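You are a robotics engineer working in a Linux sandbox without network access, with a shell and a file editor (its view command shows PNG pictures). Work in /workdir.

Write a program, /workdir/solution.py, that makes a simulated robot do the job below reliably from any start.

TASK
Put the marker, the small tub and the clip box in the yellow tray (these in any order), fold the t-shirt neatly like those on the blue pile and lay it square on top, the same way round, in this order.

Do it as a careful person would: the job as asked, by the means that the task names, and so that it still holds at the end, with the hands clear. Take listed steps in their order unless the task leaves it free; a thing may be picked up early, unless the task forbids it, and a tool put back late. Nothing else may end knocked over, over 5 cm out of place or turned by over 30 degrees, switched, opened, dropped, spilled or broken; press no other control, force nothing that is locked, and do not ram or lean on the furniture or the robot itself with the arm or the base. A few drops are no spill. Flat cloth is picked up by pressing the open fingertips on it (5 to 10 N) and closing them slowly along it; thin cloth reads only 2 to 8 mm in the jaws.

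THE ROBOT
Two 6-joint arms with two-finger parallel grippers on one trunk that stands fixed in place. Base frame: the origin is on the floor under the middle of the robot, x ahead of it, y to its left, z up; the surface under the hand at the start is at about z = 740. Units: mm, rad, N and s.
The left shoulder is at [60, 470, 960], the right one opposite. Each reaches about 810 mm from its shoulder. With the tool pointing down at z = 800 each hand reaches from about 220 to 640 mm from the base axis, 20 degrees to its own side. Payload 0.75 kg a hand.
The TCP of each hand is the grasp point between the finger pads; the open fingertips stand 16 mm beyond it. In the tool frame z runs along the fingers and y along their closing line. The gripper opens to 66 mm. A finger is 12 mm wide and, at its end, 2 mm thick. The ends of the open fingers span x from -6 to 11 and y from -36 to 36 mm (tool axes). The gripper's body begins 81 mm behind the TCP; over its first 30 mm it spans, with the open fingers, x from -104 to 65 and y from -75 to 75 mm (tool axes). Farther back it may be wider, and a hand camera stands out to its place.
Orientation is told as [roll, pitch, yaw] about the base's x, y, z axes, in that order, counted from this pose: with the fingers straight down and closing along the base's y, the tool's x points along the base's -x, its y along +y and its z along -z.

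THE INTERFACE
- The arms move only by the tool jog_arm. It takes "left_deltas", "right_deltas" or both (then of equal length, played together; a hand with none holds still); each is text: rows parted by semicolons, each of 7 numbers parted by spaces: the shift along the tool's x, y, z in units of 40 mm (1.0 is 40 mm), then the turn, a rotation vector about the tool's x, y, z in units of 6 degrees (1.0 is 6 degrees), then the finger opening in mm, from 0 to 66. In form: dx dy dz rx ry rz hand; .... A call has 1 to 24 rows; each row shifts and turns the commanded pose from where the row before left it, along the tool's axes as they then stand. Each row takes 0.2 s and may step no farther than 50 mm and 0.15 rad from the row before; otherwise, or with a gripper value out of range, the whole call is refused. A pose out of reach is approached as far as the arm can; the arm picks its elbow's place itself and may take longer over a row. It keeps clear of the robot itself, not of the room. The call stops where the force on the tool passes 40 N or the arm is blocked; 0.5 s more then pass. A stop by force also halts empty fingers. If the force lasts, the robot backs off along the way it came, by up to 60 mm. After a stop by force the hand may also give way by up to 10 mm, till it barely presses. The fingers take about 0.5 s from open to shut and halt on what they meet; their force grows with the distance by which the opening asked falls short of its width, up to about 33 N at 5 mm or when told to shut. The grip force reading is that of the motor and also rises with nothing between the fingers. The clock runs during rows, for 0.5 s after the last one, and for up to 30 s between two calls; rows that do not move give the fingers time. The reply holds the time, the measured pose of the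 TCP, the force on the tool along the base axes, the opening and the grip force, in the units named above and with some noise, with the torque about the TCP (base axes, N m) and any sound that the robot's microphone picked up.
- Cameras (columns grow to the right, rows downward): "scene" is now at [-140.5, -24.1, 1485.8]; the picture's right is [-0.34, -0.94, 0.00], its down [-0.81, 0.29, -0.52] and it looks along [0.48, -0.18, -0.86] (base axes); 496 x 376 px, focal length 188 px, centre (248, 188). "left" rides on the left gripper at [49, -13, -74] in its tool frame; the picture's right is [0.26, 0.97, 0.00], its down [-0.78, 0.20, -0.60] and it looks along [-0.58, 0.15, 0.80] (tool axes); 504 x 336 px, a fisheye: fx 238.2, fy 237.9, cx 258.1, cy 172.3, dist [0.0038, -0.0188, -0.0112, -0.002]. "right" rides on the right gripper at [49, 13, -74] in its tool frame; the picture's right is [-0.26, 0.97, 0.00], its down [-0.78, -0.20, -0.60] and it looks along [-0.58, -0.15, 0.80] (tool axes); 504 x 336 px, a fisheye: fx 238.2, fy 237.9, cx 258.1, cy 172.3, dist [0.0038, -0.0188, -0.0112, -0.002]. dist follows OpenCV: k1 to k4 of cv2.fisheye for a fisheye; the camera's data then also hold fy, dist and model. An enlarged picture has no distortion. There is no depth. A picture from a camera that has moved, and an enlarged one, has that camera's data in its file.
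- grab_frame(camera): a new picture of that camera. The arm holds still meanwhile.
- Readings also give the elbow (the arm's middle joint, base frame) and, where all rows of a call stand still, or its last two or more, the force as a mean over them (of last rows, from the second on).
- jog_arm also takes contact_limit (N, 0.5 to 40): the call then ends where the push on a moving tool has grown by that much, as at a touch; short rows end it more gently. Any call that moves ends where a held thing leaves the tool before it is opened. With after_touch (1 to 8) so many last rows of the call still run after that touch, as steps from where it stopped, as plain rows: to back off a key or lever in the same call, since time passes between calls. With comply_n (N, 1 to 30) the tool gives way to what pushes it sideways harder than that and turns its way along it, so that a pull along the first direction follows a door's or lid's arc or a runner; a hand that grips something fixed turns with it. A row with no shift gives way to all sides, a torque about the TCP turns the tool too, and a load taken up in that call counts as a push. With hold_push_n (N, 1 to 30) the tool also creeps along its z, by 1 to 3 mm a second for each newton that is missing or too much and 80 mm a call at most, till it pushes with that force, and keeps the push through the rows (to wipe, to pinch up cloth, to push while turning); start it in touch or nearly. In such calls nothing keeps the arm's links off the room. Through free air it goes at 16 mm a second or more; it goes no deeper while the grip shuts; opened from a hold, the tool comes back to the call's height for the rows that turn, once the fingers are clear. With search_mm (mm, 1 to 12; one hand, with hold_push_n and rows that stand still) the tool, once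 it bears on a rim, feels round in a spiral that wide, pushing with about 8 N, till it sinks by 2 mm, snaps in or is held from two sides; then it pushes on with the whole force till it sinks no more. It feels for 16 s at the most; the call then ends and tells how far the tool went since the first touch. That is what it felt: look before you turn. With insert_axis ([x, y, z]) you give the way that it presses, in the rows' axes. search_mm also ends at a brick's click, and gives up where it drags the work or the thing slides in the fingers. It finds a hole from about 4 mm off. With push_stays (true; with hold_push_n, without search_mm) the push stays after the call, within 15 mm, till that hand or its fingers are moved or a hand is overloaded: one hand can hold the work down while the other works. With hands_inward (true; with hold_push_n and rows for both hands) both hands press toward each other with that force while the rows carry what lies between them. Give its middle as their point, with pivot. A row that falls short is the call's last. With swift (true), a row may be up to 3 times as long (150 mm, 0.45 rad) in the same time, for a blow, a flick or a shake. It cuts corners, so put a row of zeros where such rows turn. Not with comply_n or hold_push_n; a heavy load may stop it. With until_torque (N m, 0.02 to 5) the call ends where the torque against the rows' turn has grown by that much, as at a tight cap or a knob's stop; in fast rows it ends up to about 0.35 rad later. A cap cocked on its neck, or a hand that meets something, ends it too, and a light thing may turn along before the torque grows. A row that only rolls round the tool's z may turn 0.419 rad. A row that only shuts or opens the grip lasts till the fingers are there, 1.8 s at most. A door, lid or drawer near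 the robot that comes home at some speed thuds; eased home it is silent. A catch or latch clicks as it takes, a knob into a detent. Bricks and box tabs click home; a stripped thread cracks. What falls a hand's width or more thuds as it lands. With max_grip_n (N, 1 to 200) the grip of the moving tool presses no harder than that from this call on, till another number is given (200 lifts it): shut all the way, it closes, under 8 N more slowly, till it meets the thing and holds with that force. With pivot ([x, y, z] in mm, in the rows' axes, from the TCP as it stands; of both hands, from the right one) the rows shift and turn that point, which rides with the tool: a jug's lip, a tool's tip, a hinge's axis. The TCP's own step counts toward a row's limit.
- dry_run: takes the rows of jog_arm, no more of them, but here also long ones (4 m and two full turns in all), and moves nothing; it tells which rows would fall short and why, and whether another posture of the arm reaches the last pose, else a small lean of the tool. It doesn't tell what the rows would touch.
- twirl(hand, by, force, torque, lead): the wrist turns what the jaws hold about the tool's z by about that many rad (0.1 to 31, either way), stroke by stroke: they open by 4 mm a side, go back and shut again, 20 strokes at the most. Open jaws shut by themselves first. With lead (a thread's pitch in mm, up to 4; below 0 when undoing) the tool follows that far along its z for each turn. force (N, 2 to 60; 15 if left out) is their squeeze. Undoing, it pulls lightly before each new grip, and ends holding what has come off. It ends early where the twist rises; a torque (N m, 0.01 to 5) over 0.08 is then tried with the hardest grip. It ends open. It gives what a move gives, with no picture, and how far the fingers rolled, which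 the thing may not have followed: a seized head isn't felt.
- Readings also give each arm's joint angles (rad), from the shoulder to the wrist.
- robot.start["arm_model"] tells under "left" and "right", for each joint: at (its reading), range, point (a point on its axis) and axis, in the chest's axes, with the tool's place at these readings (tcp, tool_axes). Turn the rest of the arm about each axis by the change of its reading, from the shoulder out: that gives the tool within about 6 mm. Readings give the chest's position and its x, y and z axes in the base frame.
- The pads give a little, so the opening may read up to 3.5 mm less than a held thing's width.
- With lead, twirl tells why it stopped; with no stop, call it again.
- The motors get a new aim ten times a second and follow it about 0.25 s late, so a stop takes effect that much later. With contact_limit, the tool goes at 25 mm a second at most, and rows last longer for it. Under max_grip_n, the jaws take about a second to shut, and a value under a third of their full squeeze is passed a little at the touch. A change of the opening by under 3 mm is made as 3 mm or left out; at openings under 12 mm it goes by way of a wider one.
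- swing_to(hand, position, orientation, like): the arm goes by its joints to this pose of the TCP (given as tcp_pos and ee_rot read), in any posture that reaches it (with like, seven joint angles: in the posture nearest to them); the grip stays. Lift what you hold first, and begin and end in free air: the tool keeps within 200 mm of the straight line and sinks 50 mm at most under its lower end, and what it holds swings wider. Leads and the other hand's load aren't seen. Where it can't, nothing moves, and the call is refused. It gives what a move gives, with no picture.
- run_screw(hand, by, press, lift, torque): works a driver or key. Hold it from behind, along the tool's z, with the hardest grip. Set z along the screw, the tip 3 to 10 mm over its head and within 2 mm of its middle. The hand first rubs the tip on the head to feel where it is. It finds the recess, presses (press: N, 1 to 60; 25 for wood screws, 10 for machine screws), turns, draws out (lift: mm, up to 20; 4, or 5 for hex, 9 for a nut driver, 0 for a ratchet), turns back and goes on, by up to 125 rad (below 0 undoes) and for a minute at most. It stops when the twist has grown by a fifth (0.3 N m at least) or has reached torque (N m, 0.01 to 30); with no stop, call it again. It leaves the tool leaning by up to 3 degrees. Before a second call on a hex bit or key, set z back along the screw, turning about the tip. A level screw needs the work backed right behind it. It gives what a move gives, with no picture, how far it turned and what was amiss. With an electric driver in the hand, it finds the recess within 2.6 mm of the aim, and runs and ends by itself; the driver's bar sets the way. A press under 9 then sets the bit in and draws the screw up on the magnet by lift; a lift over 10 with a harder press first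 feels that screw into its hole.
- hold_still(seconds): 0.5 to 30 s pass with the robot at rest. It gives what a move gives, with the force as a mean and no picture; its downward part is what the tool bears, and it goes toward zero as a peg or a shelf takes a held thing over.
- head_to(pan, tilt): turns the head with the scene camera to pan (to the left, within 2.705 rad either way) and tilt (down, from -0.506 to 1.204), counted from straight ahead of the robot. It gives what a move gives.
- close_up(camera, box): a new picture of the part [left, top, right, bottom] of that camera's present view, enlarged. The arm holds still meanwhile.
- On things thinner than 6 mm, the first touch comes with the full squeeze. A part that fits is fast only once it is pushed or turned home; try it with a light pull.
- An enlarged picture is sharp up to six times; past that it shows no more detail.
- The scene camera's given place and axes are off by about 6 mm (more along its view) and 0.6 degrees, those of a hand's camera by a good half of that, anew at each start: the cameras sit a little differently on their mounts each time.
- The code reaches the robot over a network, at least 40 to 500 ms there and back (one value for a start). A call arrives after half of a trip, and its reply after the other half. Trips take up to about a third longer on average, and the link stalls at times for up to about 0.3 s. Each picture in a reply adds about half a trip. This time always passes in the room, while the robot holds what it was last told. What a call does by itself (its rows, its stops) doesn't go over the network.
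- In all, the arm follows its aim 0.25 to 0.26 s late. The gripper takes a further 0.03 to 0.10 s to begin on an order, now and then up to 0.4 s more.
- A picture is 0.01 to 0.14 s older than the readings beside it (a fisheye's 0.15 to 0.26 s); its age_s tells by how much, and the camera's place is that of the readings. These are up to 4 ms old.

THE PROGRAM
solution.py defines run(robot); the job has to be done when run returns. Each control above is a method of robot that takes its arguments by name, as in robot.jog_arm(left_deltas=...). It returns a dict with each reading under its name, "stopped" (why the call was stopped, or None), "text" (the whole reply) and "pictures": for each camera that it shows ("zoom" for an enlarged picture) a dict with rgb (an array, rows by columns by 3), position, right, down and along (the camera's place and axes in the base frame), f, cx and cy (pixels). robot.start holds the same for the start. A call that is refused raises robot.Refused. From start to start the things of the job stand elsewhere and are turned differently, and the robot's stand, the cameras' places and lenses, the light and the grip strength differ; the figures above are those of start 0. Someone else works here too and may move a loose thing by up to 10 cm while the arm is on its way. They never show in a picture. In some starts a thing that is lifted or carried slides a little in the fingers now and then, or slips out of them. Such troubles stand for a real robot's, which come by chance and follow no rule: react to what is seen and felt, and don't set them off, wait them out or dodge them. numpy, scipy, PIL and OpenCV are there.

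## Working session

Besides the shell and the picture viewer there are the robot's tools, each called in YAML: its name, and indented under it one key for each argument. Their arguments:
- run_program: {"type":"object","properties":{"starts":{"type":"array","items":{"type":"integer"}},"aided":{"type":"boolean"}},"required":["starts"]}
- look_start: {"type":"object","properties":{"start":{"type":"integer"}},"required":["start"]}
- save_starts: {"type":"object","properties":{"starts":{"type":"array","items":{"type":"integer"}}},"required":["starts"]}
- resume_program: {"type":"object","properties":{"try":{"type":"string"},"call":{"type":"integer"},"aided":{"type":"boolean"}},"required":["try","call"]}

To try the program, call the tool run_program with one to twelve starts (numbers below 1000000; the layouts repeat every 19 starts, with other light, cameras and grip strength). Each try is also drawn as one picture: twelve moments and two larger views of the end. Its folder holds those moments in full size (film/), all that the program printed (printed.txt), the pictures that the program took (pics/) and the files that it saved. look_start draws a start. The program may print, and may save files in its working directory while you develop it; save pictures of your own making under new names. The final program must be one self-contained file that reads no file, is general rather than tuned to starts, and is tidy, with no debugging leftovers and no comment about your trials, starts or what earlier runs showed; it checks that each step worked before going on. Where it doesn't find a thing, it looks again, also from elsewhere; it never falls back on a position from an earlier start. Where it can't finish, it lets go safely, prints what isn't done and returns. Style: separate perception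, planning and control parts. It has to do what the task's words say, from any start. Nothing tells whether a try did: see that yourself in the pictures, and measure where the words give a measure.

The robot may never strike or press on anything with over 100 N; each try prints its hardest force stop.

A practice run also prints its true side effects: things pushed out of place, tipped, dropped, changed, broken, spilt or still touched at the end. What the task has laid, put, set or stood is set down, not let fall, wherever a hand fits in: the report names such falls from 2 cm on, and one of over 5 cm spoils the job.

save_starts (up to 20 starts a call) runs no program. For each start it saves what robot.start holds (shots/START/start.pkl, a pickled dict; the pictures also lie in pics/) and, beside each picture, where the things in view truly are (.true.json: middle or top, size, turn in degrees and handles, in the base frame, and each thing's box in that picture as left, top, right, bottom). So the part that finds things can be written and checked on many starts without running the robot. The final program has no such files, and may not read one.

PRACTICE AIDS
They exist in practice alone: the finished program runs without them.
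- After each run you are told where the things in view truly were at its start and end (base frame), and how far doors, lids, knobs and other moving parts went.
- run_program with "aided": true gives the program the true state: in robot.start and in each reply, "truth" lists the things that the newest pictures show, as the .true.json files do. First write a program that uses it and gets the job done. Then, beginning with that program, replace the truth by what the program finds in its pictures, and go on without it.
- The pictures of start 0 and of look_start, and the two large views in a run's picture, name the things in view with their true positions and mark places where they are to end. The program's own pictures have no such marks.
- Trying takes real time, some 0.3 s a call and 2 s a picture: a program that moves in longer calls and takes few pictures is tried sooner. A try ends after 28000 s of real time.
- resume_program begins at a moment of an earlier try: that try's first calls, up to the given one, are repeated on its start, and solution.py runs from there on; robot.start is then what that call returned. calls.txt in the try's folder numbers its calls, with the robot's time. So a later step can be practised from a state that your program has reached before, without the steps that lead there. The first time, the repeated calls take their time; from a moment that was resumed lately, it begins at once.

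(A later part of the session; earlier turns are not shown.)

```bash
cd /workdir; cat p/b2_cloth.py p/c_plan.py p/c1_things.py p/c2_shirt.py
```

```text
# ---------------------------------------------------------------- perception: cloth

SHIRT_LENGTH = 679.0
PRINT_LENGTH, PRINT_PLACE, PRINT_SLANT = 143.0, vec(-3.5, 189), 1.6
SHOULDER_LINE = np.array([(120, 140, 160), (20, 30, 40)])
PILE_HALF, PILE_LENGTH, PILE_HEIGHT = 143.0, 372.0, 39.0
TABLE_MAP = Map((170, TABLE_BACK), (TABLE_RIGHT, TABLE_LEFT + 25), 1.25)


def read_print(grid, ink, red, blue):
    """The shirt's frame if the ink is its chest print: a white word with a line of orange letters below it."""
    warmth = red / blue
    white = np.median(warmth[ink & (blue >= np.percentile(blue[ink], 75))])
    word = grid.xy[ink & (red > 0.6 * np.percentile(red[ink], 90)) & (warmth < 1.12 * white)]
    if len(word) * grid.step ** 2 < 800:
        return None
    middle, along, length = main_axis(word)
    letters = Frame(middle, along + 90).local(grid.xy[ink & (warmth >= np.percentile(warmth[ink], 88))])
    angle = wrap(along + 90 + PRINT_SLANT + 180 * (np.median(letters[:, 1]) < 0))
    return Frame(middle, angle).moved(-PRINT_PLACE) if abs(length - PRINT_LENGTH) < 45 else None


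def find_prints(grid, rgb):
    """The frames, with their origin between the collar's tips, of all shirts whose chest print is in view."""
    red, _, blue = channels(rgb) + 5
    frames = []
    for cloth in blobs(is_blue(rgb), 20000 / grid.step ** 2):
        ink = (ndimage.binary_erosion(ndimage.binary_fill_holes(cloth), iterations=6)
               & (red / blue > np.median((red / blue)[cloth]) + 0.2) & (red > 1.5 * np.median(red[cloth])))
        patches = blobs(cv2.dilate(ink.astype(np.uint8), np.ones((int(24 / grid.step),) * 2)), 5000 / grid.step ** 2)
        frames += [read_print(grid, ink & patch, red, blue) for patch in patches]
    return [frame for frame in frames if frame]


class Cloth:
    """The outline of the largest piece of blue cloth in a view from above."""

    def __init__(self, grid, rgb, ignore=False):
        self.grid = grid
        parts = blobs(is_blue(rgb) & ~np.asarray(ignore), 10000 / grid.step ** 2)
        if not parts:
            raise Failure('the t-shirt is not to be seen')
        self.mask = ndimage.binary_fill_holes(parts[0])
        self.depth = grid.step * (ndimage.distance_transform_edt(self.mask) - ndimage.distance_transform_edt(~self.mask)
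                                  - self.mask + 0.5)

    def inside(self, xy):
        """How far inside the outline the points lie."""
        return self.grid.read(self.depth, np.atleast_2d(xy))

    def end(self, frame, starts, way):
        """For each start (u, v), how far the cloth goes on from there in the direction way of the frame."""
        steps = np.arange(0.0, 600.0)
        return np.array([steps[np.argmax(self.inside(frame.place(start + np.outer(steps, way))) < 0)] for start in starts])

    def lower_edge(self, shirt):
        """The straight line that gives v along the cloth's lower edge for each u of the shirt's frame."""
        across = np.arange(-140.0, 141.0, 20.0)
        return np.poly1d(theilslopes(200 + self.end(shirt, [(u, 200) for u in across], (0, 1)), across, method='joint')[:2])

    def shoulder_droop(self, shirt):
        """How much lower than on a smooth shirt the outline of the shoulder runs, where the side is to be folded."""
        return np.mean(150 - self.end(shirt, [(u, 150) for u in SHOULDER_LINE[0]], (0, -1)) - SHOULDER_LINE[1])

    def outermost_hold(self, direction, opening, margin):
        """The place farthest out in the direction where both open fingertips stand that far within the cloth, and the yaw."""
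        places = self.grid.xy[(self.depth > 9) & (self.depth < 60) & (self.grid.xy[..., 0] > TABLE_FRONT + 35)]
        best = (-np.inf,)
        for yaw in direction + np.arange(-90.0, 90.0, 5.0):
            spread = opening / 2 * toward(yaw + 90)
            depth = np.minimum(self.inside(places + spread), self.inside(places - spread))
            merit = places @ toward(direction) + 2 * np.minimum(depth, margin)
            best = max(best, (merit.max(), *places[np.argmax(merit)], yaw))
        return vec(*best[1:3]), best[3]


def clings(camera, tip, axes):
    """Whether cloth hangs from the open fingertips, which the camera sees against the bare table."""
    across, down = np.meshgrid(np.arange(-30.0, 31.0, 5.0), np.arange(0.0, 25.0, 8.0))
    return camera.read(is_blue(camera.rgb), tip + across[..., None] * axes[:, 1] - down[..., None] * vec(0, 0, 1)).mean() > 0.3


def hanging_skew(camera, left, right):
    """How much higher than the right hand the left one has to be for the edge of the cloth beside it to hang plumb."""
    outward, depths, steps = unit((left - right) * (1, 1, 0)), np.arange(60.0, 301.0, 10.0), np.arange(110.0, -70.0, -1.0)
    blue = camera.read(is_blue(camera.rgb), left + steps[:, None] * outward - depths[:, None, None] * vec(0, 0, 1)) > 0.5
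    found = blue.any(1) & ~blue[:, 0]
    if found.mean() < 0.6:
        return 0.0
    slope = theilslopes(steps[blue.argmax(1)][found], depths[found])[0]
    return np.clip(left[2] - right[2] - slope * norm(left - right), -30, 35)


# ---------------------------------------------------------------- planning: tool poses

WRIST_REACH, TRUNK_FRONT = 592.0, 200.0
UPRIGHT = np.zeros(2)
LEANS = np.arange(-60.0, 130.0, 0.25)


def tool_axes(yaw, tilt):
    """tilt is the direction in which the fingers point away from straight down, as long as the angle."""
    return spin(vec(tilt[1], -tilt[0], 0)) @ spin(vec(0, 0, yaw)) @ TOOL_DOWN


def yaw_and_tilt(axes, near):
    """The reverse of tool_axes, with the yaw that is nearest to the given one."""
    fingers = axes[:, 2]
    tilt = unit(fingers[:2]) * heading((-fingers[2], norm(fingers[:2])))
    return near - spin_of(tool_axes(near, tilt).T @ axes)[2], tilt


def steepest_tilt(tip):
    """The most that a hand may lean without its body touching the table."""
    return 45 + 0.5 * max(tip[2] - TABLE - 20, 0)


def strain(hand, tip, tilts):
    """For each tilt, by how much the pose is beyond the arm, how straight the wrist is and how stretched the arm."""
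    angles = np.radians(norm(tilts)) + 1e-9
    fingers = np.c_[np.radians(tilts) * (np.sin(angles) / angles)[:, None], -np.cos(angles)]
    distance, shoulder, forearm = arm_angles(hand, tip - (WRIST_TO_TCP + TCP_TO_TIP) * fingers)
    outward = toward(azimuth(hand, tip))
    bend = np.subtract(*(np.arctan2(v[:, :2] @ outward, -v[:, 2]) for v in (forearm, fingers)))
    beyond = (np.maximum(distance - WRIST_REACH, 0) + 200 * np.maximum(shoulder - 1.17, 0)
              + 100 * np.maximum(bend - 2.0, 0) + 10 * np.maximum(norm(tilts) - steepest_tilt(tip), 0))
    return beyond, 20 * np.maximum(0.6 - bend, 0), 20 * np.maximum(shoulder - 1.07, 0)


def nearest_tilt(hand, tip, wanted, way):
    """The tilt that the arm allows, changed from the wanted one along way, and by how much even that is beyond it."""
    tilts = wanted + np.outer(LEANS, way)
    beyond, straight, stretched = strain(hand, tip, tilts)
    best = np.argmin(beyond + straight + stretched * max(1 - norm(wanted) / 15, 0) + 0.1 * abs(LEANS))
    return tilts[best], beyond[best]


def tool_pose(hand, tip, yaw, tilt=UPRIGHT):
    """Tool axes for the fingertips at tip, leaning outward as far as the reach needs it."""
    return tool_axes(yaw, nearest_tilt(hand, tip, tilt, toward(azimuth(hand, tip)))[0])


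def level_tilt(hand, tip, yaw, lean=0.0):
    """A tilt about the closing line, which keeps both fingertips level, and by how much it is beyond the arm."""
    way = toward(yaw) * (1 if toward(yaw) @ toward(azimuth(hand, tip)) > 0 else -1)
    return nearest_tilt(hand, tip, lean * way, way)


@dataclass(frozen=True)
class Hold:
    """Where and how a hand puts its fingertips on cloth."""
    xy: np.ndarray
    yaw: float
    tilt: np.ndarray
    opening: float

    def above(self, height):
        return at(self.xy, height), self.yaw, self.tilt


def level_hold(hand, places, yaw, opening, lean=0.0, most_turn=60):
    """The hold with level fingertips at the first of the places that is within reach and clear of the trunk.
    Its yaw and outward lean are as near to the wanted ones as can be."""
    for xy in places:
        tip = at(xy + 8 * toward(azimuth(hand, xy)))
        for turn in sorted(range(-most_turn, most_turn + 1, 5), key=abs):
            if level_tilt(hand, tip, yaw + turn, lean)[1] < 0.5:
                hold = Hold(xy, yaw + turn, level_tilt(hand, at(xy), yaw + turn, lean)[0], opening)
                if (at(xy) - (WRIST_TO_TCP + TCP_TO_TIP) * tool_axes(hold.yaw, hold.tilt)[:, 2])[0] > TRUNK_FRONT:
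                    return hold
    raise Mishap('a place on the cloth is out of reach')


def overreach(hand, tip, poses):
    """For each of several tool axes, by how much it is beyond the arm's reach and joints, or too flat for the table."""
    def angle(a, b):
        return np.degrees(np.arccos(np.clip(np.sum(a * b, -1) / (norm(a) * norm(b) + 1e-9), -1, 1)))

    fingers = poses[:, :, 2]
    wrist = tip - (WRIST_TO_TCP + TCP_TO_TIP) * fingers
    distance, shoulder, forearm = arm_angles(hand, wrist)
    hinge, bend = np.cross(forearm, fingers), angle(forearm, fingers)
    excesses = (distance - WRIST_REACH, 200 * (shoulder - 1.15), angle(hinge, np.cross((0, 0, 1), wrist - SHOULDER[hand])) - 95,
                18 - bend, bend - 118, angle(hinge, poses[:, :, 1]) - 160, angle(fingers, vec(0, 0, -1)) - steepest_tilt(tip))
    return np.maximum(excesses, 0).sum(0)


def steady_path(hand, hold, ridge, tips, turns):
    """Way points through the tips for a hand that holds one end of a ridge of cloth, which is turned about the vertical.
    Where the arm needs it the hand rolls about the ridge; it pitches as little as it can, as that kinks the cloth."""
    roll, pitch = (grid.ravel() for grid in np.meshgrid(np.arange(-100.0, 101, 5), np.arange(-60.0, 61, 5)))
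    stands = spin(np.outer(roll, ridge)) @ spin(np.outer(pitch, np.cross(ridge, (0, 0, 1)))) @ tool_axes(hold.yaw, hold.tilt)
    change = 2 * (np.subtract.outer(roll, roll) ** 2 + np.subtract.outer(pitch, pitch) ** 2)
    awkward = 0.1 * roll ** 2 + np.where(pitch > 0, 0.3, 1.0) * pitch ** 2
    total, sources = change[np.argmin(awkward)], []
    for tip, turn in zip(tips, turns):
        ways = total + change
        sources.append(ways.argmin(1))
        total = ways.min(1) + awkward + 300 * overreach(hand, tip, spin(vec(0, 0, turn)) @ stands)
    path, best = [], np.argmin(total)
    for tip, turn, source in zip(tips[::-1], turns[::-1], sources[::-1]):
        path.append((tip, *yaw_and_tilt(spin(vec(0, 0, turn)) @ stands[best], hold.yaw + turn)))
        best = source[best]
    return path[::-1]


# ---------------------------------------------------------------- planning: the tray and the small things

@dataclass(frozen=True)
class Item:
    """How a small thing is taken: its width, the fingertips' height, the jaws' opening, the turns from its length
    and the shifts along it that a grasp may have, and its place (u, v) in the tray."""
    kind: Kind
    width: float
    height: float
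    opening: float
    turns: tuple
    shifts: tuple
    slot: tuple
    rolls: bool = False


ITEMS = (Item(TUB, 49, 16, 66, tuple(range(-90, 90, 10)), (0,), (55, 25)),
         Item(BOX, 44, 6, 64, (0, -8, 8), (0, -12, 12), (-45, 22)),
         Item(MARKER, 17, 4, 42, (0, -10, 10, -20, 20, -30, 30), (0, -15, 15, -30, 30, -45, 45), (0, -40), rolls=True))
TRAY_FLOOR = 4.0
TRAY_HANDLE = (108, -6)
TRAY_ASIDE = Frame((770, 472), 90)


@dataclass(frozen=True)
class Grasp:
    """shift is the grasp's distance from the thing's middle along the yaw; lean is (ahead, to the left)."""
    xy: np.ndarray
    yaw: float
    shift: float
    lean: np.ndarray

    def above(self, height):
        return at(self.xy, height), self.yaw, self.lean[0] * toward(self.yaw) + self.lean[1] * toward(self.yaw + 90)


def plan_grasp(item, frame, others):
    """The grasp of the left hand that is within reach, leans least and keeps clear of the others (kind, frame)."""
    leans = np.stack(np.meshgrid(np.arange(-45.0, 46), np.arange(-40.0, 41)), -1).reshape(-1, 2)
    outward, best = azimuth(LEFT, frame.origin), (np.inf, None)
    for turn in item.turns:
        yaw = outward + wrap(frame.angle - 90 + turn - outward, 180)
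        axes = np.array([toward(yaw), toward(yaw + 90)])
        for shift in item.shifts:
            xy = frame.place((shift, 0))
            fingers = xy + np.outer([-1, 1], axes[1]) * (item.opening / 2 + 4)
            crowding = sum(np.maximum(12 - kind.distance(other, fingers), 0).sum() for kind, other in others)
            beyond, straight, stretched = strain(LEFT, at(xy, item.height), leans @ axes)
            costs = (3 * beyond + straight + stretched + abs(leans) @ (0.05, 0.15 if item.rolls else 0.4) + 2 * crowding
                     + 0.1 * abs(shift) + (0.01 * abs(yaw - outward) if item.kind is TUB else 0.2 * abs(turn)))
            k = np.argmin(costs)
            if costs[k] < best[0] and beyond[k] < 25:
                best = costs[k], Grasp(xy, yaw, np.copysign(shift, (xy - frame.origin) @ axes[0]), leans[k])
    if best[1] is None:
        raise Failure(f'the {item.kind.name} is out of reach')
    return best[1]


def plan_set_down(item, grasp, tray):
    """The hand's pose that sets the thing level in its place in the tray."""
    slot = tray.place(item.slot)
    if item.kind is TUB:
        yaw = grasp.yaw + azimuth(LEFT, slot) - azimuth(LEFT, grasp.xy)
    else:
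        yaw = grasp.yaw + wrap(tray.angle - 90 - grasp.yaw, 180)
    return Grasp(slot + grasp.shift * toward(yaw), yaw, grasp.shift, grasp.lean * (1, not item.rolls))


def lies_in(tray, kind, frame):
    ends = frame.place(np.outer([-1, 1], ((kind.size[0] - kind.size[1]) / 2, 0)))
    return TRAY.distance(tray, ends).max() < 4 - kind.size[1] / 2


# ---------------------------------------------------------------- planning: the shirt and the pile
#
# The shirt is shaken out by a sleeve and a corner of its hem.  Lifted by a line across its middle and drawn over
# the table's edge, it comes to lie with its lower half underneath.  Lifted once more, by a line along one side,
# it is laid on the pile to and fro, which puts both sides and sleeves underneath.  Both hands are needed for
# that, so the pile is drawn between them and pushed back afterwards.

HEAP_TIPS = {LEFT: dict(direction=134, opening=48, margin=11), RIGHT: dict(direction=188, opening=56, margin=11)}
SMOOTHING_LINES, SMOOTH = (-152.0, 138.0), 18.0
CROSS_HOLDS = {LEFT: vec(-172, 373), RIGHT: vec(198, 361)}
SIDE_LINES = {LEFT: 143.0, RIGHT: 131.0}
HEM_MARGIN, FOLD_MARGIN = 20.0, 17.0
PILE_BETWEEN, PILE_GYRATION = Frame((438, -188), -21), 128.0
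LIFT, DRAWING_HEIGHT = 55.0, 326.0


def carrying(holds, *legs, stretch=1.0):
    """For each leg, the way points of the hands that hold a ridge of cloth.  A leg is a list of stations: the place of
    the middle between the holds, how far the cloth has been turned, the height, and how much higher the left hand is."""
    middle = np.mean([hold.xy for hold in holds.values()], 0)
    stations, ends = [vec(*middle, 0, LIFT, 0)], [0]
    for leg in legs:
        for xy, *rest in leg:
            way = vec(*xy, *rest, 0)[:5] - stations[-1]
            count = int(np.ceil((norm(way[[0, 1, 3]]) + 2.5 * abs(way[2])) / 60))
            stations += list(stations[-1] + np.outer(np.arange(1, count + 1) / count, way))
        ends.append(len(stations) - 1)
    paths = {}
    for hand, hold in holds.items():
        offset = vec(*(hold.xy - middle), 0)
        tips = [at((x, y), height + SIDE[hand] * rise / 2) + spin(vec(0, 0, turn)) @ offset * stretch
                for x, y, turn, height, rise in stations[1:]]
        paths[hand] = steady_path(hand, hold, unit(offset), tips, [station[2] for station in stations[1:]])
    return [{hand: path[first:last] for hand, path in paths.items()} for first, last in zip(ends, ends[1:])]


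def plan_shaking_holds(cloth):
    """The two tips of the heap."""
    tips = {hand: cloth.outermost_hold(**tip) for hand, tip in HEAP_TIPS.items()}
    return {hand: level_hold(hand, [xy], yaw - 180, HEAP_TIPS[hand]['opening']) for hand, (xy, yaw) in tips.items()}


def plan_shaking(holds):
    """Lifts the shirt clear of the table, lowers it behind the table's front edge and draws it over that."""
    def spread(*stations):
        return {hand: [(at((x, y + SIDE[hand] * 258), height), 0, UPRIGHT) for x, y, height in stations] for hand in HANDS}

    lift = spread((480, -80, 680))
    lift[LEFT].insert(0, (at(holds[LEFT].xy + (10, 45), 210), holds[LEFT].yaw))
    lift[RIGHT].insert(0, (at(holds[RIGHT].xy + (15, 0), 210), 0))
    lower = spread((300, 70, 560), (205, 70, 540), (215, 70, 260), (300, 70, 100))
    draw = {LEFT: [(at((712, 326), 100), 0), (at((727, 326), 35), 0)],
            RIGHT: [(at((662, -187), 70), 0), (at((686, -187), 20), 0)]}
    return lift, lower, draw


def open_hold(hand, shirt, u, v, opening):
    """A hold on the open shirt, moved toward its middle until it is within reach and well clear of the table's edge."""
    places = shirt.place([(u - np.copysign(inward, u), v) for inward in range(0, 120, 4)])
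    return level_hold(hand, places[places[:, 0] > TABLE_FRONT + 32], shirt.angle - 90, opening, most_turn=15)


def plan_smoothing(shirt, hem, u):
    """Along the line at u, the left hand keeps the shoulder in place while the right one draws the hem to its full length."""
    starts = {LEFT: open_hold(LEFT, shirt, u, 114, 50), RIGHT: open_hold(RIGHT, shirt, u, hem(u) - 55, 50)}
    return starts, {**starts, RIGHT: replace(starts[RIGHT], xy=starts[RIGHT].xy + (SHIRT_LENGTH - hem(u)) * shirt.axes[1])}


def plan_cross_holds(shirt):
    """Where the open shirt is taken across its middle."""
    return {hand: open_hold(hand, shirt, u, v, 56) for hand, (u, v) in CROSS_HOLDS.items()}


def plan_cross_fold(shirt, holds):
    """Turns the hanging shirt to face the robot, lowers it behind the table's front edge and draws it over that."""
    span = holds[LEFT].xy - holds[RIGHT].xy
    turn, y = 88.5 - heading(span), min(248 - shirt.local(holds[RIGHT].xy)[0], 72) + norm(span) / 2
    return carrying(holds, [(holds[RIGHT].xy + span / 2 + (15, 0), 0, 200), ((440, 100), turn - 55, 440), ((330, y), turn - 5, 450),
                            ((240, y), turn, 440)],
                    [((x, y), turn, height) for x, height in ((215, 400), (215, 270), (300, 140), (510, 80), (568, 28))])


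def plan_unpleating(shirt, droop):
    """The left hand keeps the chest in place while the right one draws the drooping shoulder outward."""
    starts = {hand: level_hold(hand, shirt.place([place]), yaw, 36)
              for hand, place, yaw in ((LEFT, (-10, 170), -30), (RIGHT, (184, 122), 60))}
    way = min(12 + 2.2 * droop, 55) * vec(0.95, -0.3) @ shirt.axes
    return starts, {**starts, RIGHT: replace(starts[RIGHT], xy=starts[RIGHT].xy + way)}


def plan_side_holds(shirt, fold):
    """Where the side of the cross-folded shirt is taken: near the fold, and just within the hidden hem.
    The right hand leans like the left one, to make room for it."""
    length = fold(SIDE_LINES[LEFT])
    level = max(np.clip(2 * length - SHIRT_LENGTH + HEM_MARGIN, 94, 140), 292 - shirt.place((SIDE_LINES[RIGHT], 0))[0])
    places = {hand: shirt.place([(SIDE_LINES[hand], v)]) for hand, v in ((LEFT, length - FOLD_MARGIN), (RIGHT, level))}
    left = level_hold(LEFT, places[LEFT], shirt.angle - 360, 56)
    lean = np.clip(norm(left.tilt) - 3, 18, 27)
    return {LEFT: left, RIGHT: level_hold(RIGHT, places[RIGHT], shirt.angle - 172, 64, lean)}


def plan_laying(shirt, fold, holds, pile, skew=0.0):
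    """Shows the hanging shirt to the camera, turns it the pile's way round, draws its lower end onto the pile and lays
    the rest back over that.  skew is how much farther up the cloth the left hand holds it than the right one.
    What the left arm lacks of reach for the drawing is made up for by height."""
    span, middle = holds[LEFT].xy - holds[RIGHT].xy, np.mean([hold.xy for hold in holds.values()], 0)
    level, turn = shirt.local(middle)[1] - fold(0) / 2 - 14, (pile.angle - shirt.angle) % 360
    farthest = at(pile.place((-165, level + norm(span) / 2)), PILE_HEIGHT + DRAWING_HEIGHT)
    short = np.clip(1.5 * (norm(farthest - SHOULDER[LEFT]) - 802), 0, 50)

    def over_pile(u, height, lead=0.0, rise=0.0):
        return pile.place((u, level)), turn - np.degrees(lead / norm(span)), PILE_HEIGHT + height, rise

    return carrying(
        holds, [(middle + (0, 30), 10, 250), ((430, 100), 48, 430), ((380, 40), 95, 445), ((387, 30), 110, 455)],
        [((400, 10), 135, 470, skew), over_pile(110, 470, 0, skew)],
        [over_pile(-50, DRAWING_HEIGHT + 20 + short, 0, skew), over_pile(short - 175, DRAWING_HEIGHT + short, 20, skew)],
        [over_pile(short / 2 - 153, 270, 14, skew), over_pile(-115, 225, 0.2 * skew, skew)],
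        [over_pile(-45, 165, 0.5 * skew, 0.8 * skew), over_pile(30, 105, 0.7 * skew, 0.5 * skew)],
        [over_pile(90, 55, 0.7 * skew, 7 + 0.2 * skew), over_pile(120, 27, 0.7 * skew + 3, 11)], stretch=1.02)


def plan_drawing(pile, goal, grips):
    """Where the hands press on the pile's top, at the grips (u, v), and where they take it."""
    starts, ends = {}, {}
    for hand, grip in grips.items():
        xy = pile.place(grip)
        yaw = azimuth(hand, xy) if len(grips) > 1 else 20
        starts[hand] = Hold(xy, yaw, level_tilt(hand, at(xy, PILE_HEIGHT), yaw)[0], 20 if len(grips) > 1 else OPEN)
        ends[hand] = replace(starts[hand], xy=goal.place(grip), yaw=yaw + goal.angle - pile.angle)
    return starts, ends


def pushed(pile, length, turn, count=6):
    """The places that the pile takes when it is pushed along an arc, square to its left side."""
    frames = [pile]
    for _ in range(count):
        frames.append(frames[-1].moved((0, 0), turn / count / 2).moved((-length / count, 0), turn / count / 2))
    return frames


def plan_push(pile, home, longest):
    """The first of the strokes that take the pile home: the way of the fingertips on its left side, and where it ends.
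    The pile is steered by where along that side they push; the end near the robot is within better reach."""
    def misfit(values):
        length, rates, end = values[0], values[1:], pile
        for rate in rates:
            end = pushed(end, length, rate * length)[-1]
        return np.r_[(end.origin - home.origin) / 8, (end.angle - home.angle) / 5, rates / np.where(rates > 0, 0.2, 0.1)]

    distance = norm(home.origin - pile.origin)
    count = int(distance / 200) + 1
    length, rate = least_squares(misfit, vec(distance / count + 10, *np.zeros(count)), x_scale=vec(50, *np.full(count, 0.1)),
                                 bounds=([10] + [-0.2] * count, [np.inf] + [0.3] * count)).x[:2]
    frames = pushed(pile, min(length, longest), rate * min(length, longest))
    return [frame.moved((PILE_HALF, PILE_GYRATION ** 2 * np.radians(rate))) for frame in frames], frames[-1]
```

```bash
cd /workdir; cat p/d_ctl.py
```

```text
# ---------------------------------------------------------------- control: the body

NO_TRIM = np.zeros(3), np.eye(3)


class Arm:
    """What one hand aims at, and the command that was last sent for it."""

    def __init__(self, hand):
        self.hand = hand
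        self.tip, self.axes, self.yaw, self.tilt = None, None, 0.0, UPRIGHT
        self.opening = OPEN
        self.sent = None
        self.trim = NO_TRIM


class Body:
    """Moves the hands to true places and takes pictures with true cameras."""

    ROW_TIME = 0.2
    HEAD = (-0.15, 0.85)

    def __init__(self, robot):
        self.robot, self.state = robot, robot.start
        self.calibration = Calibration()
        self.arms = {hand: Arm(hand) for hand in HANDS}
        self.scene = None
        for hand in HANDS:
            self.adopt(hand)

    # readings

    def reading(self, hand):
        axes = Rotation.from_euler('xyz', self.state[hand + '_ee_rot']).as_matrix() @ TOOL_DOWN
        return vec(*self.state[hand + '_tcp_pos']), axes

    def pose(self, hand):
        """The true fingertips and tool axes."""
        tcp, axes = self.reading(hand)
        matrix, shift = self.calibration.tool_error(hand, tcp, axes)
        return matrix @ (tcp + TCP_TO_TIP * axes[:, 2]) + shift, matrix @ axes

    def tip(self, hand):
        return self.pose(hand)[0]

    def width(self, hand):
        return self.state[hand + '_gripper_width']

    # pictures

    def look(self, centre, radius):
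        """An enlarged scene picture of the table round centre."""
        if self.scene is None:
            self.state = self.robot.head_to(pan=self.HEAD[0], tilt=self.HEAD[1])
            self.scene = Camera(self.robot.grab_frame(camera='scene')['pictures']['scene'])
        point = centre if len(centre) == 3 else at(centre)
        size = vec(*self.scene.rgb.shape[1::-1])
        half = np.minimum(self.scene.focal[0] * radius / self.scene.local(point)[2] * size / size[0], size / 2)
        middle = np.clip(self.scene.project(point), half, size - half)
        reply = self.robot.close_up(camera='scene', box=[int(v) for v in (*(middle - half), *(middle + half))])
        return Camera(reply['pictures']['zoom']).remounted(self.calibration.scene)

    def survey(self):
        return [self.look((560, y), 380) for y in (300, -100, -480, -780)]

    def look_from(self, hand):
        camera = Camera(self.robot.grab_frame(camera=hand)['pictures'][hand]).remounted(self.calibration.mount[hand])
        return camera.carried(*self.calibration.tool_error(hand, *self.reading(hand)))

    # motion

    def command(self, hand, tip, axes):
        """The pose to send, so that the soft arm comes to rest with its fingertips at tip."""
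        tcp = tip - TCP_TO_TIP * axes[:, 2]
        matrix, shift = self.calibration.tool_error(hand, tcp, axes)
        sag = 0.02 * max(norm(tcp[:2] - SHOULDER[hand][:2]) - 280, 0)
        trim = self.arms[hand].trim
        return matrix.T @ (tcp - shift) + vec(0, 0, sag) + trim[0], trim[1] @ matrix.T @ axes

    def adopt(self, hand, turned=True):
        """Takes the place where the hand has got to as its aim and its command."""
        arm = self.arms[hand]
        tcp, axes = self.reading(hand)
        arm.tip, true_axes = self.pose(hand)
        arm.sent = (tcp, axes if turned else arm.sent[1])
        arm.trim = (np.zeros(3), np.eye(3) if turned else arm.trim[1])
        if turned:
            arm.axes, (arm.yaw, arm.tilt) = true_axes, yaw_and_tilt(true_axes, arm.yaw)

    def send(self, rows, **options):
        """rows: for each hand a list of (tcp, axes, opening).  Tells whether all of them ran."""
        for first in range(0, len(next(iter(rows.values()))), 24):
            texts, turning = {}, {}
            for hand, track in rows.items():
                arm, lines = self.arms[hand], []
                turning[hand] = norm(spin_of(arm.sent[1].T @ track[first:first + 24][-1][1])) > 2
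                for tcp, axes, opening in track[first:first + 24]:
                    step = arm.sent[1].T @ (tcp - arm.sent[0]) / 40, spin_of(arm.sent[1].T @ axes) / 6
                    lines.append(' '.join(f'{v:.5f}' for v in (*step[0], *step[1], opening)))
                    arm.sent, arm.opening = (tcp, axes), opening
                texts[hand + '_deltas'] = ';'.join(lines)
            self.state = self.robot.jog_arm(**texts, **options)
            if self.state['stopped']:
                for hand in rows:
                    self.adopt(hand, turning[hand] or 'measured' in self.state['stopped'])
                return False
            short = [hand for hand in rows if f'{hand} hand out of reach' in self.state['text']]
            if 'hold_push_n' not in options and not self.resync(short):
                for hand in rows:
                    self.adopt(hand)
                return False
        return True

    def move(self, paths, speed=240.0, opening=None, exact=False, **options):
        """paths: for each hand equally many way points (tip, yaw, tilt); yaw and tilt may be left out.
        Unless they are exact, the hands lean as the reach needs it."""
        swift = speed > 245 and not options
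        longest, widest = (145.0, 25.0) if swift else (48.0, 8.3)
        rows = {hand: [] for hand in paths}
        for points in zip(*paths.values()):
            last = {hand: rows[hand][-1] if rows[hand] else self.arms[hand].sent for hand in paths}
            legs = {hand: self.leg(hand, last[hand], exact, *point) for hand, point in zip(paths, points)}
            count = int(np.ceil(max(leg[0] for leg in legs.values()) / (speed * self.ROW_TIME) + 1e-6))
            while True:
                tracks = {hand: [leg[1](k / count) for k in range(1, count + 1)] for hand, leg in legs.items()}
                excess = 0.0
                for hand, track in tracks.items():
                    poses = [last[hand]] + track
                    for a, b in zip(poses, poses[1:]):
                        excess = max(excess, norm(b[0] - a[0]) / longest, norm(spin_of(a[1].T @ b[1])) / widest)
                if excess <= 1:
                    break
                if count > 200:
                    raise Failure('no smooth path for the hands')
                count = int(np.ceil(count * excess))
            for hand, track in tracks.items():
                rows[hand] += [(*pose, self.arms[hand].opening if opening is None else opening) for pose in track]
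        return self.send(rows, **(dict(swift=True) if swift else options))

    def travel(self, paths, speed, **options):
        """Moves through free air.  Hands that are stopped go on once more, slowly, from the nearest way point."""
        if self.move(paths, speed, **options):
            return True
        nearest = np.argmin(sum(norm(np.array([point[0] for point in path]) - self.tip(hand)) for hand, path in paths.items()))
        return self.move({hand: path[nearest:] for hand, path in paths.items()}, 140, **options)

    def leg(self, hand, last, exact, tip, yaw=None, tilt=None):
        """Makes the way point the hand's aim; gives the way's length and the command along it."""
        arm = self.arms[hand]
        start = vec(*arm.tip, arm.yaw, *arm.tilt)
        end = vec(*tip, arm.yaw if yaw is None else yaw, *(arm.tilt if tilt is None else tilt))

        def pose(aim):
            return aim[:3], tool_axes(aim[3], aim[4:]) if exact else tool_pose(hand, aim[:3], aim[3], aim[4:])

        def along(part):
            tcp, axes = self.command(hand, *pose(start + (end - start) * part))
            return tcp + leftover[0] * (1 - part), spin(leftover[1] * (1 - part)) @ axes

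        first = self.command(hand, *pose(start))
        leftover = last[0] - first[0], spin_of(last[1] @ first[1].T)
        (arm.tip, arm.axes), arm.yaw, arm.tilt = pose(end), end[3], end[4:]
        return norm(end[:3] - start[:3]), along

    def shift(self, hands, by, **options):
        return self.move({hand: [(self.arms[hand].tip + by,)] for hand in hands}, **options)

    def settle(self, hands, within=3.0, tries=2):
        """Trims the commands until the hands stand where they aim."""
        for _ in range(tries):
            off = []
            for hand in hands:
                arm = self.arms[hand]
                tip, axes = self.pose(hand)
                turn = spin_of(arm.axes @ axes.T)
                if norm(arm.tip - tip) > within or norm(turn) > 0.5 * within:
                    arm.trim = (limited(arm.trim[0] + arm.tip - tip, 30),
                                spin(limited(spin_of(spin(turn) @ arm.trim[1]), 4)))
                    off.append(hand)
            if not off:
                return
            self.shift(off, np.zeros(3))

    def resync(self, hands, posture=None):
        """Sends the pose anew as a whole, since pressing or falling short leaves the robot's own command unknown.
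        Tells whether the robot took it."""
        taken = True
        for hand in hands:
            tcp, axes = self.arms[hand].sent
            orientation = Rotation.from_matrix(axes @ TOOL_DOWN).as_euler('xyz')
            try:
                self.state = self.robot.swing_to(hand=hand, position=tcp.tolist(), orientation=orientation.tolist(),
                                                 like=posture or self.state[hand + '_joint angles'])
            except self.robot.Refused:
                self.adopt(hand)
                taken = False
        return taken

    def swing(self, hand, tip, yaw):
        """Goes by the joints, into the posture with the elbow up and the forearm unrolled."""
        arm = self.arms[hand]
        arm.tip, arm.yaw, arm.tilt, arm.trim = tip, yaw, UPRIGHT, NO_TRIM
        arm.axes = tool_pose(hand, tip, yaw)
        arm.sent = self.command(hand, tip, arm.axes)
        self.resync([hand], [float(-SIDE[hand] * np.radians(azimuth(hand, tip))), 0.0, 0.0, 1.4, 0.0, 1.6, 0.0])

    def fingers(self, hands, opening=None, rows=2, **options):
        """Rows that stand still, while the fingers go to the opening or keep theirs."""
        done = self.send({hand: [(*self.arms[hand].sent, self.arms[hand].opening if opening is None else opening)] * rows
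                          for hand in hands}, **options)
        if done and 'hold_push_n' in options:
            for hand in hands:
                self.adopt(hand, turned=False)
        return done

    def approach(self, holds, height):
        """Goes quickly to that height over the holds, with their openings."""
        for hand, hold in holds.items():
            self.arms[hand].opening = hold.opening
        self.travel({hand: [hold.above(height)] for hand, hold in holds.items()}, 450)

    def above(self, holds, height, **options):
        return self.move({hand: [hold.above(height)] for hand, hold in holds.items()}, **options)

    def down(self, hands):
        """Straight down, in the tools' axes."""
        return unit(sum(self.arms[hand].axes.T @ vec(0, 0, -1) for hand in hands)).tolist()

    def drag(self, starts, ends, height, push):
        """Presses the fingertips on what lies at that height at the starts, and draws it to the ends."""
        hands = list(starts)
        self.approach(starts, height + 130)
        self.above(starts, height + 26)
        self.settle(hands)
        self.above(starts, height - 1, speed=100)
        self.fingers(hands, rows=4, hold_push_n=push, insert_axis=self.down(hands))
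        if all(abs(self.tip(hand)[2] - TABLE - height) < 14 for hand in hands):
            self.move({hand: [(at(hold.xy, self.arms[hand].tip[2] - TABLE), hold.yaw)] for hand, hold in ends.items()},
                      speed=120, hold_push_n=push, insert_axis=self.down(hands))
        for hand in hands:
            self.adopt(hand, turned=False)
        self.shift(hands, vec(0, 0, 120))
        self.resync(hands)

    # hands out of the way, calibration

    def park(self, aside=(), hands=HANDS):
        """Takes the hands out of the camera's way; those named go beside the trunk."""
        rests = {hand: (vec(130, 720 * SIDE[hand], 1070), 50 * SIDE[hand]) if hand in aside
                 else (vec(340, 480 * SIDE[hand], 980), 0) for hand in hands}
        away = {hand: [(*rest, UPRIGHT)] for hand, rest in rests.items() if norm(self.tip(hand) - rest[0]) > 40}
        for hand in away:
            self.arms[hand].trim = NO_TRIM
        if away:
            self.travel(away, 500)
        for hand in away:
            if norm(self.tip(hand) - rests[hand][0]) > 60:
                self.swing(hand, *rests[hand])

    def calibrate(self):
        """Looks at the table with all three cameras; the stands are (x, y, z, yaw, lean) of the left hand."""
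        stands = [(350, 400, 985, 0, 0), (550, 300, 985, 50, 0), (550, 300, 985, -70, 0), (570, 170, 985, -35, 25),
                  (330, 150, 985, -30, 0), (450, 300, 940, 0, -20), (650, 400, 965, 0, 20)]
        for hand in HANDS:
            self.swing(hand, vec(130, 720 * SIDE[hand], 1070), 50 * SIDE[hand])
        views, shots = self.survey(), []
        for lower in (0, 40):
            for x, y, z, yaw, lean in stands:
                tips = {hand: vec(x, y * SIDE[hand], z - lower) for hand in HANDS}
                self.move({hand: [(tip, yaw * SIDE[hand], lean * toward(azimuth(hand, tip)))] for hand, tip in tips.items()}, speed=400)
                self.fingers(HANDS, OPEN)
                shots += [(hand, *self.reading(hand), self.look_from(hand)) for hand in HANDS]
            if self.calibration.solve(views, shots):
                return self.park()
        raise Failure('the cameras do not agree on where the table is')
```

```bash
cd /workdir; cat p/e_steps.py
```

```text
# ---------------------------------------------------------------- control: the tray and the small things

class Tidying:
    """Fills the tray, and slides it out of the shirt's way and back."""

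    def __init__(self, body):
        self.body = body
        self.home = None

    def find(self, kind, near=(520, 180), radius=450):
        """Looks with the scene camera, then with the hands out of its way, then with the left hand's camera."""
        body = self.body
        frame = locate(kind, body.look(near, radius))
        if frame:
            return frame
        body.shift([LEFT], vec(0, 0, max(TABLE + 150 - body.tip(LEFT)[2], 0)))
        body.park(aside=[LEFT])
        for xy in ((480, 200), (700, 380), (650, -50)):
            frame = frame or locate(kind, body.look(xy, 400))
        for xy in ((420, 250), (600, 300), (600, 100), (420, 50)):
            if not frame:
                body.move({LEFT: [(at(xy, 260), -30, UPRIGHT)]}, speed=400)
                frame = locate(kind, body.look_from(LEFT))
        if not frame:
            raise Failure(f'the {kind.name} is not to be seen')
        return frame

    def hover(self, item, frame, others):
        """Follows the thing from above until it has lain still for two looks; gives the grasp."""
        body, still = self.body, 0
        grasp = plan_grasp(item, frame, others)
        body.travel({LEFT: [grasp.above(160)]}, 450, opening=item.opening)
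        for _ in range(8):
            if not still:
                body.move({LEFT: [grasp.above(90)]})
            body.fingers([LEFT])
            seen = locate(item.kind, body.look_from(LEFT)) or self.find(item.kind)
            still = still + 1 if seen.near(frame, 4 if still else 12, 180 if item.kind is TUB else 8, 180) else 0
            if not still:
                grasp = plan_grasp(item, seen, others)
            else:
                grasp = replace(grasp, xy=grasp.xy + seen.origin - frame.origin)
            frame = seen
            if still == 2:
                break
        return grasp

    def holds(self, item):
        return abs(self.body.width(LEFT) - item.width) < 7

    def lower(self, grasp, over, height, speed):
        """Sets the hand right at the first height and lowers it to the second.  Tells whether nothing stopped it."""
        body = self.body
        body.move({LEFT: [grasp.above(over)]}, speed=150)
        body.settle([LEFT])
        if not body.move({LEFT: [grasp.above(height)]}, speed=speed):
            return False
        tip, axes = body.pose(LEFT)
        if tip[2] - TABLE - abs(axes[2, 1]) * body.width(LEFT) / 2 > height + 3:
            body.settle([LEFT], tries=1)
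        return True

    def put_in(self, item, frame, others):
        """One try; whether it worked shows at the next look."""
        body = self.body
        grasp = self.hover(item, frame, others)
        if self.lower(grasp, item.kind.heights[1] + 22, item.height, 100):
            body.fingers([LEFT], 0, rows=1, max_grip_n=15)
        height = body.tip(LEFT)[2] - TABLE
        if self.holds(item) and body.move({LEFT: [grasp.above(height + 80)]}, speed=150):
            goal = grasp
            with suppress(Failure):
                goal = plan_set_down(item, grasp, self.find(TRAY))
            if self.holds(item) and body.move({LEFT: [goal.above(height + 75)]}, speed=200) and self.holds(item):
                self.lower(goal, height + 42, height + TRAY_FLOOR - 2, 60)
        self.release()

    def release(self):
        body = self.body
        body.fingers([LEFT], min(body.width(LEFT) + 14, OPEN))
        arm = body.arms[LEFT]
        body.move({LEFT: [(arm.tip - 25 * arm.axes[:, 2],), (at(arm.tip - 25 * arm.axes[:, 2], 140),)]})
        body.park()

    def fill(self):
        for rounds_left in range(7, -1, -1):
            camera = self.body.look((520, 180), 450)
            places = {kind: locate(kind, camera) or self.find(kind) for kind in (TRAY, TUB, BOX, MARKER)}
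            outside = [item for item in ITEMS if not lies_in(places[TRAY], item.kind, places[item.kind])]
            if not outside:
                return
            if rounds_left:
                frame = places.pop(outside[0].kind)
                self.put_in(outside[0], frame, places.items())
        raise Failure(f'the {outside[0].kind.name} could not be put in the tray')

    def slide(self, goal):
        """Takes the tray by its left wall and slides it to the goal."""
        body = self.body
        for tries_left in range(4, -1, -1):
            tray = self.find(TRAY, self.find(TRAY).origin, 250)
            if tray.near(goal, 12, 5, 180):
                return
            if not tries_left:
                raise Failure('the tray does not go to its place')
            yaw = wrap(tray.angle - 45, 180) + 45
            wall = Frame(tray.origin, yaw).moved(TRAY_HANDLE)
            body.travel({LEFT: [(at(wall.origin, 130), yaw, UPRIGHT)]}, 400, opening=36)
            body.move({LEFT: [(at(wall.origin, 55),)]})
            body.fingers([LEFT])
            handle = wall.place((wall_offset(body.look_from(LEFT), wall) - 2, 0))
            body.move({LEFT: [(at(handle, 50),)]})
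            body.settle([LEFT])
            if body.move({LEFT: [(at(handle, 12),)]}, speed=100):
                body.fingers([LEFT], 0, rows=1, max_grip_n=200)
                if 1 < body.width(LEFT) < 7:
                    body.move({LEFT: [(at(goal.place(TRAY_HANDLE), 14), goal.angle)]}, speed=120)
                    body.settle([LEFT], within=5, tries=1)
            self.release()

    def clear_away(self):
        self.home = self.find(TRAY)
        self.slide(TRAY_ASIDE)

    def put_back(self):
        if not self.home:
            return
        way = np.linspace(TRAY_ASIDE.origin, self.home.origin, 30)
        if is_blue(TABLE_MAP.view([self.body.look((520, 180), 450)]))[tuple(TABLE_MAP.cell(way).T[::-1].astype(int))].sum() > 2:
            raise Failure('the t-shirt lies in its way')
        self.slide(self.home)


# ---------------------------------------------------------------- control: the pile

class Pile:
    """Keeps track of the pile by the print on top of it, draws it between the hands and pushes it back."""

    def __init__(self, body):
        self.body = body
        self.home = self.frame = None
        self.print_height, self.from_print = PILE_HEIGHT - 5, ((0, PILE_LENGTH / 2), 0.0)

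    def prints(self, cameras):
        return find_prints(TABLE_MAP, TABLE_MAP.view(cameras, TABLE + self.print_height))

    def candidates(self, cameras):
        frames = [frame.moved(*self.from_print) for frame in self.prints(cameras)]
        return [frame for frame in frames if abs(wrap(frame.angle)) < 60]

    def find(self, near=None):
        """The pile's frame, with its origin in the middle."""
        body = self.body
        body.park(aside=[RIGHT] if near is None or near[1] < -400 else [])
        found = [] if near is None else self.candidates([body.look(near, 320)])
        if not found:
            body.park(aside=HANDS)
            found = self.candidates(body.survey())
        if not found:
            raise Failure('the pile is not to be seen')
        self.frame = min(found, key=lambda frame: frame.origin[1])
        self.home = self.home or self.frame
        return self.frame

    def covered_by(self, shirt, height):
        """From now on the pile is known by the print of the shirt that lies on it."""
        self.print_height, self.from_print = height, (shirt.local(self.frame.origin), self.frame.angle - shirt.angle)

    def footprint(self, margin):
        return np.all(abs(self.frame.local(TABLE_MAP.xy)) < vec(PILE_HALF, PILE_LENGTH / 2) + margin, -1)

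    def fetch(self):
        self.find(self.frame.origin)
        for tries in range(5):
            if self.frame.near(PILE_BETWEEN, *((15, 4) if tries < 2 else (25, 8))):
                return
            if tries < 4:
                both = self.frame.near(PILE_BETWEEN, 70, 45)
                grips = {LEFT: (90, 110), RIGHT: (-60, -70)} if both else {RIGHT: (106, 45)}
                self.body.drag(*plan_drawing(self.frame, PILE_BETWEEN, grips), PILE_HEIGHT, 12)
                self.find(PILE_BETWEEN.origin)
        raise Failure('the pile does not come between the hands')

    def push(self, hand, path):
        body = self.body

        def pose(frame, back, height):
            return at(frame.place((back, 0)), height), frame.angle - 90, -28 * frame.axes[0]

        askew = max(abs(tool_pose(hand, *pose(frame, 0, 12))[2, 1]) for frame in path)
        body.travel({hand: [pose(path[0], 50, 180)]}, 450, opening=OPEN if askew < 0.08 else 14)
        body.move({hand: [pose(path[0], 42, 45)]})
        body.settle([hand], within=4)
        if body.move({hand: [pose(path[0], 40, 11)]}, speed=100):
            body.settle([hand], tries=1)
            body.move({hand: [pose(frame, 0, 10) for frame in path]}, speed=110)
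        arm = body.arms[hand]
        body.move({hand: [(arm.tip + vec(*path[-1].axes[0] * 30, 8),), (arm.tip + vec(*path[-1].axes[0] * 45, 180),)]})

    def put_back(self):
        if not self.home:
            return
        self.find(self.frame.origin)
        for _ in range(6):
            way = self.frame.local(self.home.origin)
            if way[0] > -15 or norm(way) < 25:
                break
            hand = LEFT if self.frame.origin[1] > -215 else RIGHT
            path, end = plan_push(self.frame, self.home, self.frame.origin[1] + 270 if hand == LEFT else 1000)
            self.push(hand, path)
            self.find(end.origin)
        if not self.frame.near(self.home, 40, 22):
            raise Failure('the pile is not back in its place')


# ---------------------------------------------------------------- control: the shirt

class Folding:
    """Shakes the shirt out, folds it across and lays it on the pile."""

    def __init__(self, body, pile):
        self.body, self.pile = body, pile

    def see(self, height, angle=None):
        """The cloth, and the shirt's frame if it lies face up with its collar toward about that angle."""
        body = self.body
        body.park()
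        rgb = TABLE_MAP.view([body.look((500, y), 420) for y in (-300, 250)], TABLE + height)
        cloth = Cloth(TABLE_MAP, rgb, self.pile.footprint(25))
        for shirt in find_prints(TABLE_MAP, rgb) if angle else []:
            if abs(wrap(shirt.angle - angle)) < 35:
                return cloth, Frame(shirt.origin, angle + wrap(shirt.angle - angle))
        return cloth, None

    def pinch(self, holds, enough, onward=None, clear=28, push=10):
        """Pinches the cloth up at the holds.  A hand that gets less than enough between its fingers tries again,
        by onward farther on.  Gives the holds as they were taken."""
        body, holds, hands = self.body, dict(holds), list(holds)
        body.approach(holds, 110)
        for tries_left, push in ((2, push), (1, 12), (0, 12)):
            body.above({hand: holds[hand] for hand in hands}, clear)
            body.settle(hands)
            body.above({hand: holds[hand] for hand in hands}, 2, speed=100)
            pressing = dict(hold_push_n=push, insert_axis=body.down(hands))
            for _ in range(3):
                before = {hand: body.tip(hand)[2] for hand in hands}
                body.fingers(hands, rows=3, **pressing)
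                if all(body.state[hand + '_force'][2] > 0.6 * push or before[hand] - body.tip(hand)[2] < 1.5 for hand in hands):
                    break
            body.fingers(hands, 0, max_grip_n=200, **pressing)
            hands = [hand for hand in hands if body.width(hand) < enough[hand]]
            if not hands or not tries_left:
                break
            body.fingers(hands, 64)
            body.shift(hands, vec(0, 0, clear), speed=80)
            body.resync(hands)
            for hand in hands:
                holds[hand] = replace(holds[hand], xy=holds[hand].xy + (onward or {}).get(hand, 0))
        body.shift(HANDS, vec(0, 0, LIFT), speed=80)
        body.resync(HANDS)
        self.check_hold()
        return holds

    def check_hold(self):
        if min(self.body.width(hand) for hand in HANDS) < 1.2:
            raise Mishap('the t-shirt is not in both hands')

    def carry(self, paths, speed, exact=True):
        done = self.body.travel(paths, speed, exact=exact)
        self.check_hold()
        if not done:
            raise Mishap('the hands were stopped with the t-shirt')

    def let_go(self, opening, away=(0, 0)):
        """Draws the fingers out of the cloth lengthwise, so that they do not scoop it up."""
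        body = self.body
        body.fingers(HANDS, opening)
        clear = {hand: arm.tip - 45 * arm.axes[:, 2] + vec(*away, 15) for hand, arm in body.arms.items()}
        body.move({hand: [(tip,), (tip + vec(*away, 85),)] for hand, tip in clear.items()}, speed=200)

    def put_down(self):
        """Draws whatever the hands still hold onto the table and lays it down there."""
        body = self.body
        for hand in HANDS:
            if body.width(hand) < 1.2:
                body.fingers([hand], 40)
                body.shift([hand], vec(0, 0, max(TABLE + 200 - body.tip(hand)[2], 0)))
        holding = [hand for hand in HANDS if body.arms[hand].opening == 0]
        if len(holding) == 1:
            body.park(hands=set(HANDS) - set(holding))
            side = SIDE[holding[0]]
            body.move({holding[0]: [(at((450, 150 * side), 660), 0, UPRIGHT), (at((620, 200 * side), 420),),
                                    (at((560, 300 * side), 200),)]})
        if holding:
            middle = np.mean([body.tip(hand) for hand in holding], 0)
            body.shift(holding, vec(np.clip(middle[0], 450, 560) - middle[0], 0, 0))
            floor = 90 if self.pile.frame and self.pile.frame.origin[1] > -450 else 50
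            body.shift(holding, vec(0, 0, TABLE + floor - min(body.tip(hand)[2] for hand in holding)), speed=150)
            body.fingers(holding, 40)
            body.shift(holding, vec(0, 0, 140))

    def shake_out(self):
        holds = self.pinch(plan_shaking_holds(self.see(4)[0]), {LEFT: 1.5, RIGHT: 1.5}, clear=35)
        for paths, speed in zip(plan_shaking(holds), (320, 240, 240)):
            self.carry(paths, speed, exact=False)
        self.let_go(40, (-8, 0))
        for hand in HANDS:
            tip, axes = self.body.pose(hand)
            if clings(self.body.look(tip, 150), tip, axes):
                self.body.move({hand: [(tip - (80, 0, 0), yaw, UPRIGHT) for yaw in (0, 70, -50)]})

    def smooth(self):
        """Draws the wrinkles out of the open shirt; gives its frame."""
        for tries_left in (2, 1, 0):
            cloth, shirt = self.see(4, 100)
            if not shirt:
                break
            hem = cloth.lower_edge(shirt)
            shorter_side = min(SMOOTHING_LINES, key=hem)
            lack = SHIRT_LENGTH - hem(shorter_side)
            if -25 < lack < (SMOOTH if tries_left else 70):
                return shirt
            if not tries_left or not 0 < lack < 130:
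                break
            self.body.drag(*plan_smoothing(shirt, hem, shorter_side), 4, 8)
        raise Mishap('the t-shirt does not lie open and smooth')

    def fold_across(self, shirt):
        turn, draw = plan_cross_fold(shirt, self.pinch(plan_cross_holds(shirt), {LEFT: 2.8, RIGHT: 2.8}))
        self.carry(turn, 220)
        self.body.fingers(HANDS)
        self.carry(draw, 170)
        self.let_go(22)

    def see_folded(self):
        """The cloth and the frame of the cross-folded shirt."""
        cloth, shirt = self.see(8, 180)
        if not shirt or abs(cloth.lower_edge(shirt)(0) - PILE_LENGTH) > 50:
            raise Mishap('the t-shirt is not folded across')
        return cloth, shirt

    def unpleat(self):
        """Draws out a pleat in the shoulder that is to be lifted."""
        for _ in range(2):
            cloth, shirt = self.see_folded()
            droop = cloth.shoulder_droop(shirt)
            if droop < 11:
                return
            self.body.drag(*plan_unpleating(shirt, droop), 8, 8)

    def lay_on_pile(self):
        body, pile = self.body, self.pile
        cloth, shirt = self.see_folded()
        fold = cloth.lower_edge(shirt)
        inward = {LEFT: -8 * shirt.axes[1], RIGHT: 18 * shirt.axes[1]}
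        holds = self.pinch(plan_side_holds(shirt, fold), {LEFT: 2.6, RIGHT: 4.4}, inward, push=12)
        self.carry(plan_laying(shirt, fold, holds, pile.frame)[0], 200)
        body.fingers(HANDS, rows=3)
        left, right = (body.tip(hand) for hand in HANDS)
        skew = hanging_skew(body.look(left - (0, 0, 170), 280), left, right)
        _, turn, *laying = plan_laying(shirt, fold, holds, pile.frame, skew)
        self.carry(turn, 200)
        body.fingers(HANDS, rows=3)
        for leg in laying:
            self.carry(leg, 155)
        self.let_go(22, 10 * pile.frame.axes[0])
        body.park()
        height = PILE_HEIGHT + 20
        rgb = TABLE_MAP.view([body.look(at(pile.frame.origin, height), 320)], TABLE + height)
        for laid in find_prints(TABLE_MAP, rgb):
            pile.covered_by(laid, height)
            if pile.frame.near(laid.moved((0, PILE_LENGTH / 2)), 30, 10):
                return
        raise Failure('the t-shirt does not lie square on the pile')

    def run(self):
        for tries_left in (2, 1, 0):
            try:
                self.shake_out()
                self.fold_across(self.smooth())
                self.unpleat()
                break
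            except Mishap:
                if not tries_left:
                    raise
                self.put_down()
        self.pile.fetch()
        self.lay_on_pile()


# ---------------------------------------------------------------- control: the job

def run(robot):
    body = Body(robot)
    tidying, pile = Tidying(body), Pile(body)
    folding = Folding(body, pile)

    def attempt(what, *steps):
        try:
            for step in steps:
                step()
            return True
        except (Failure, robot.Refused) as trouble:
            print(f'Not done: {what} ({trouble}).')
            with suppress(Failure, robot.Refused):
                folding.put_down()
                body.park()
            return False

    if attempt('the three things are not all in the tray, and the t-shirt is not folded', body.calibrate, tidying.fill):
        attempt('the t-shirt is not folded neatly on the pile', pile.find, tidying.clear_away, folding.run)
        attempt('the pile is not where it stood', pile.put_back)
        attempt('the filled tray is not where it stood', tidying.put_back, tidying.fill)
```

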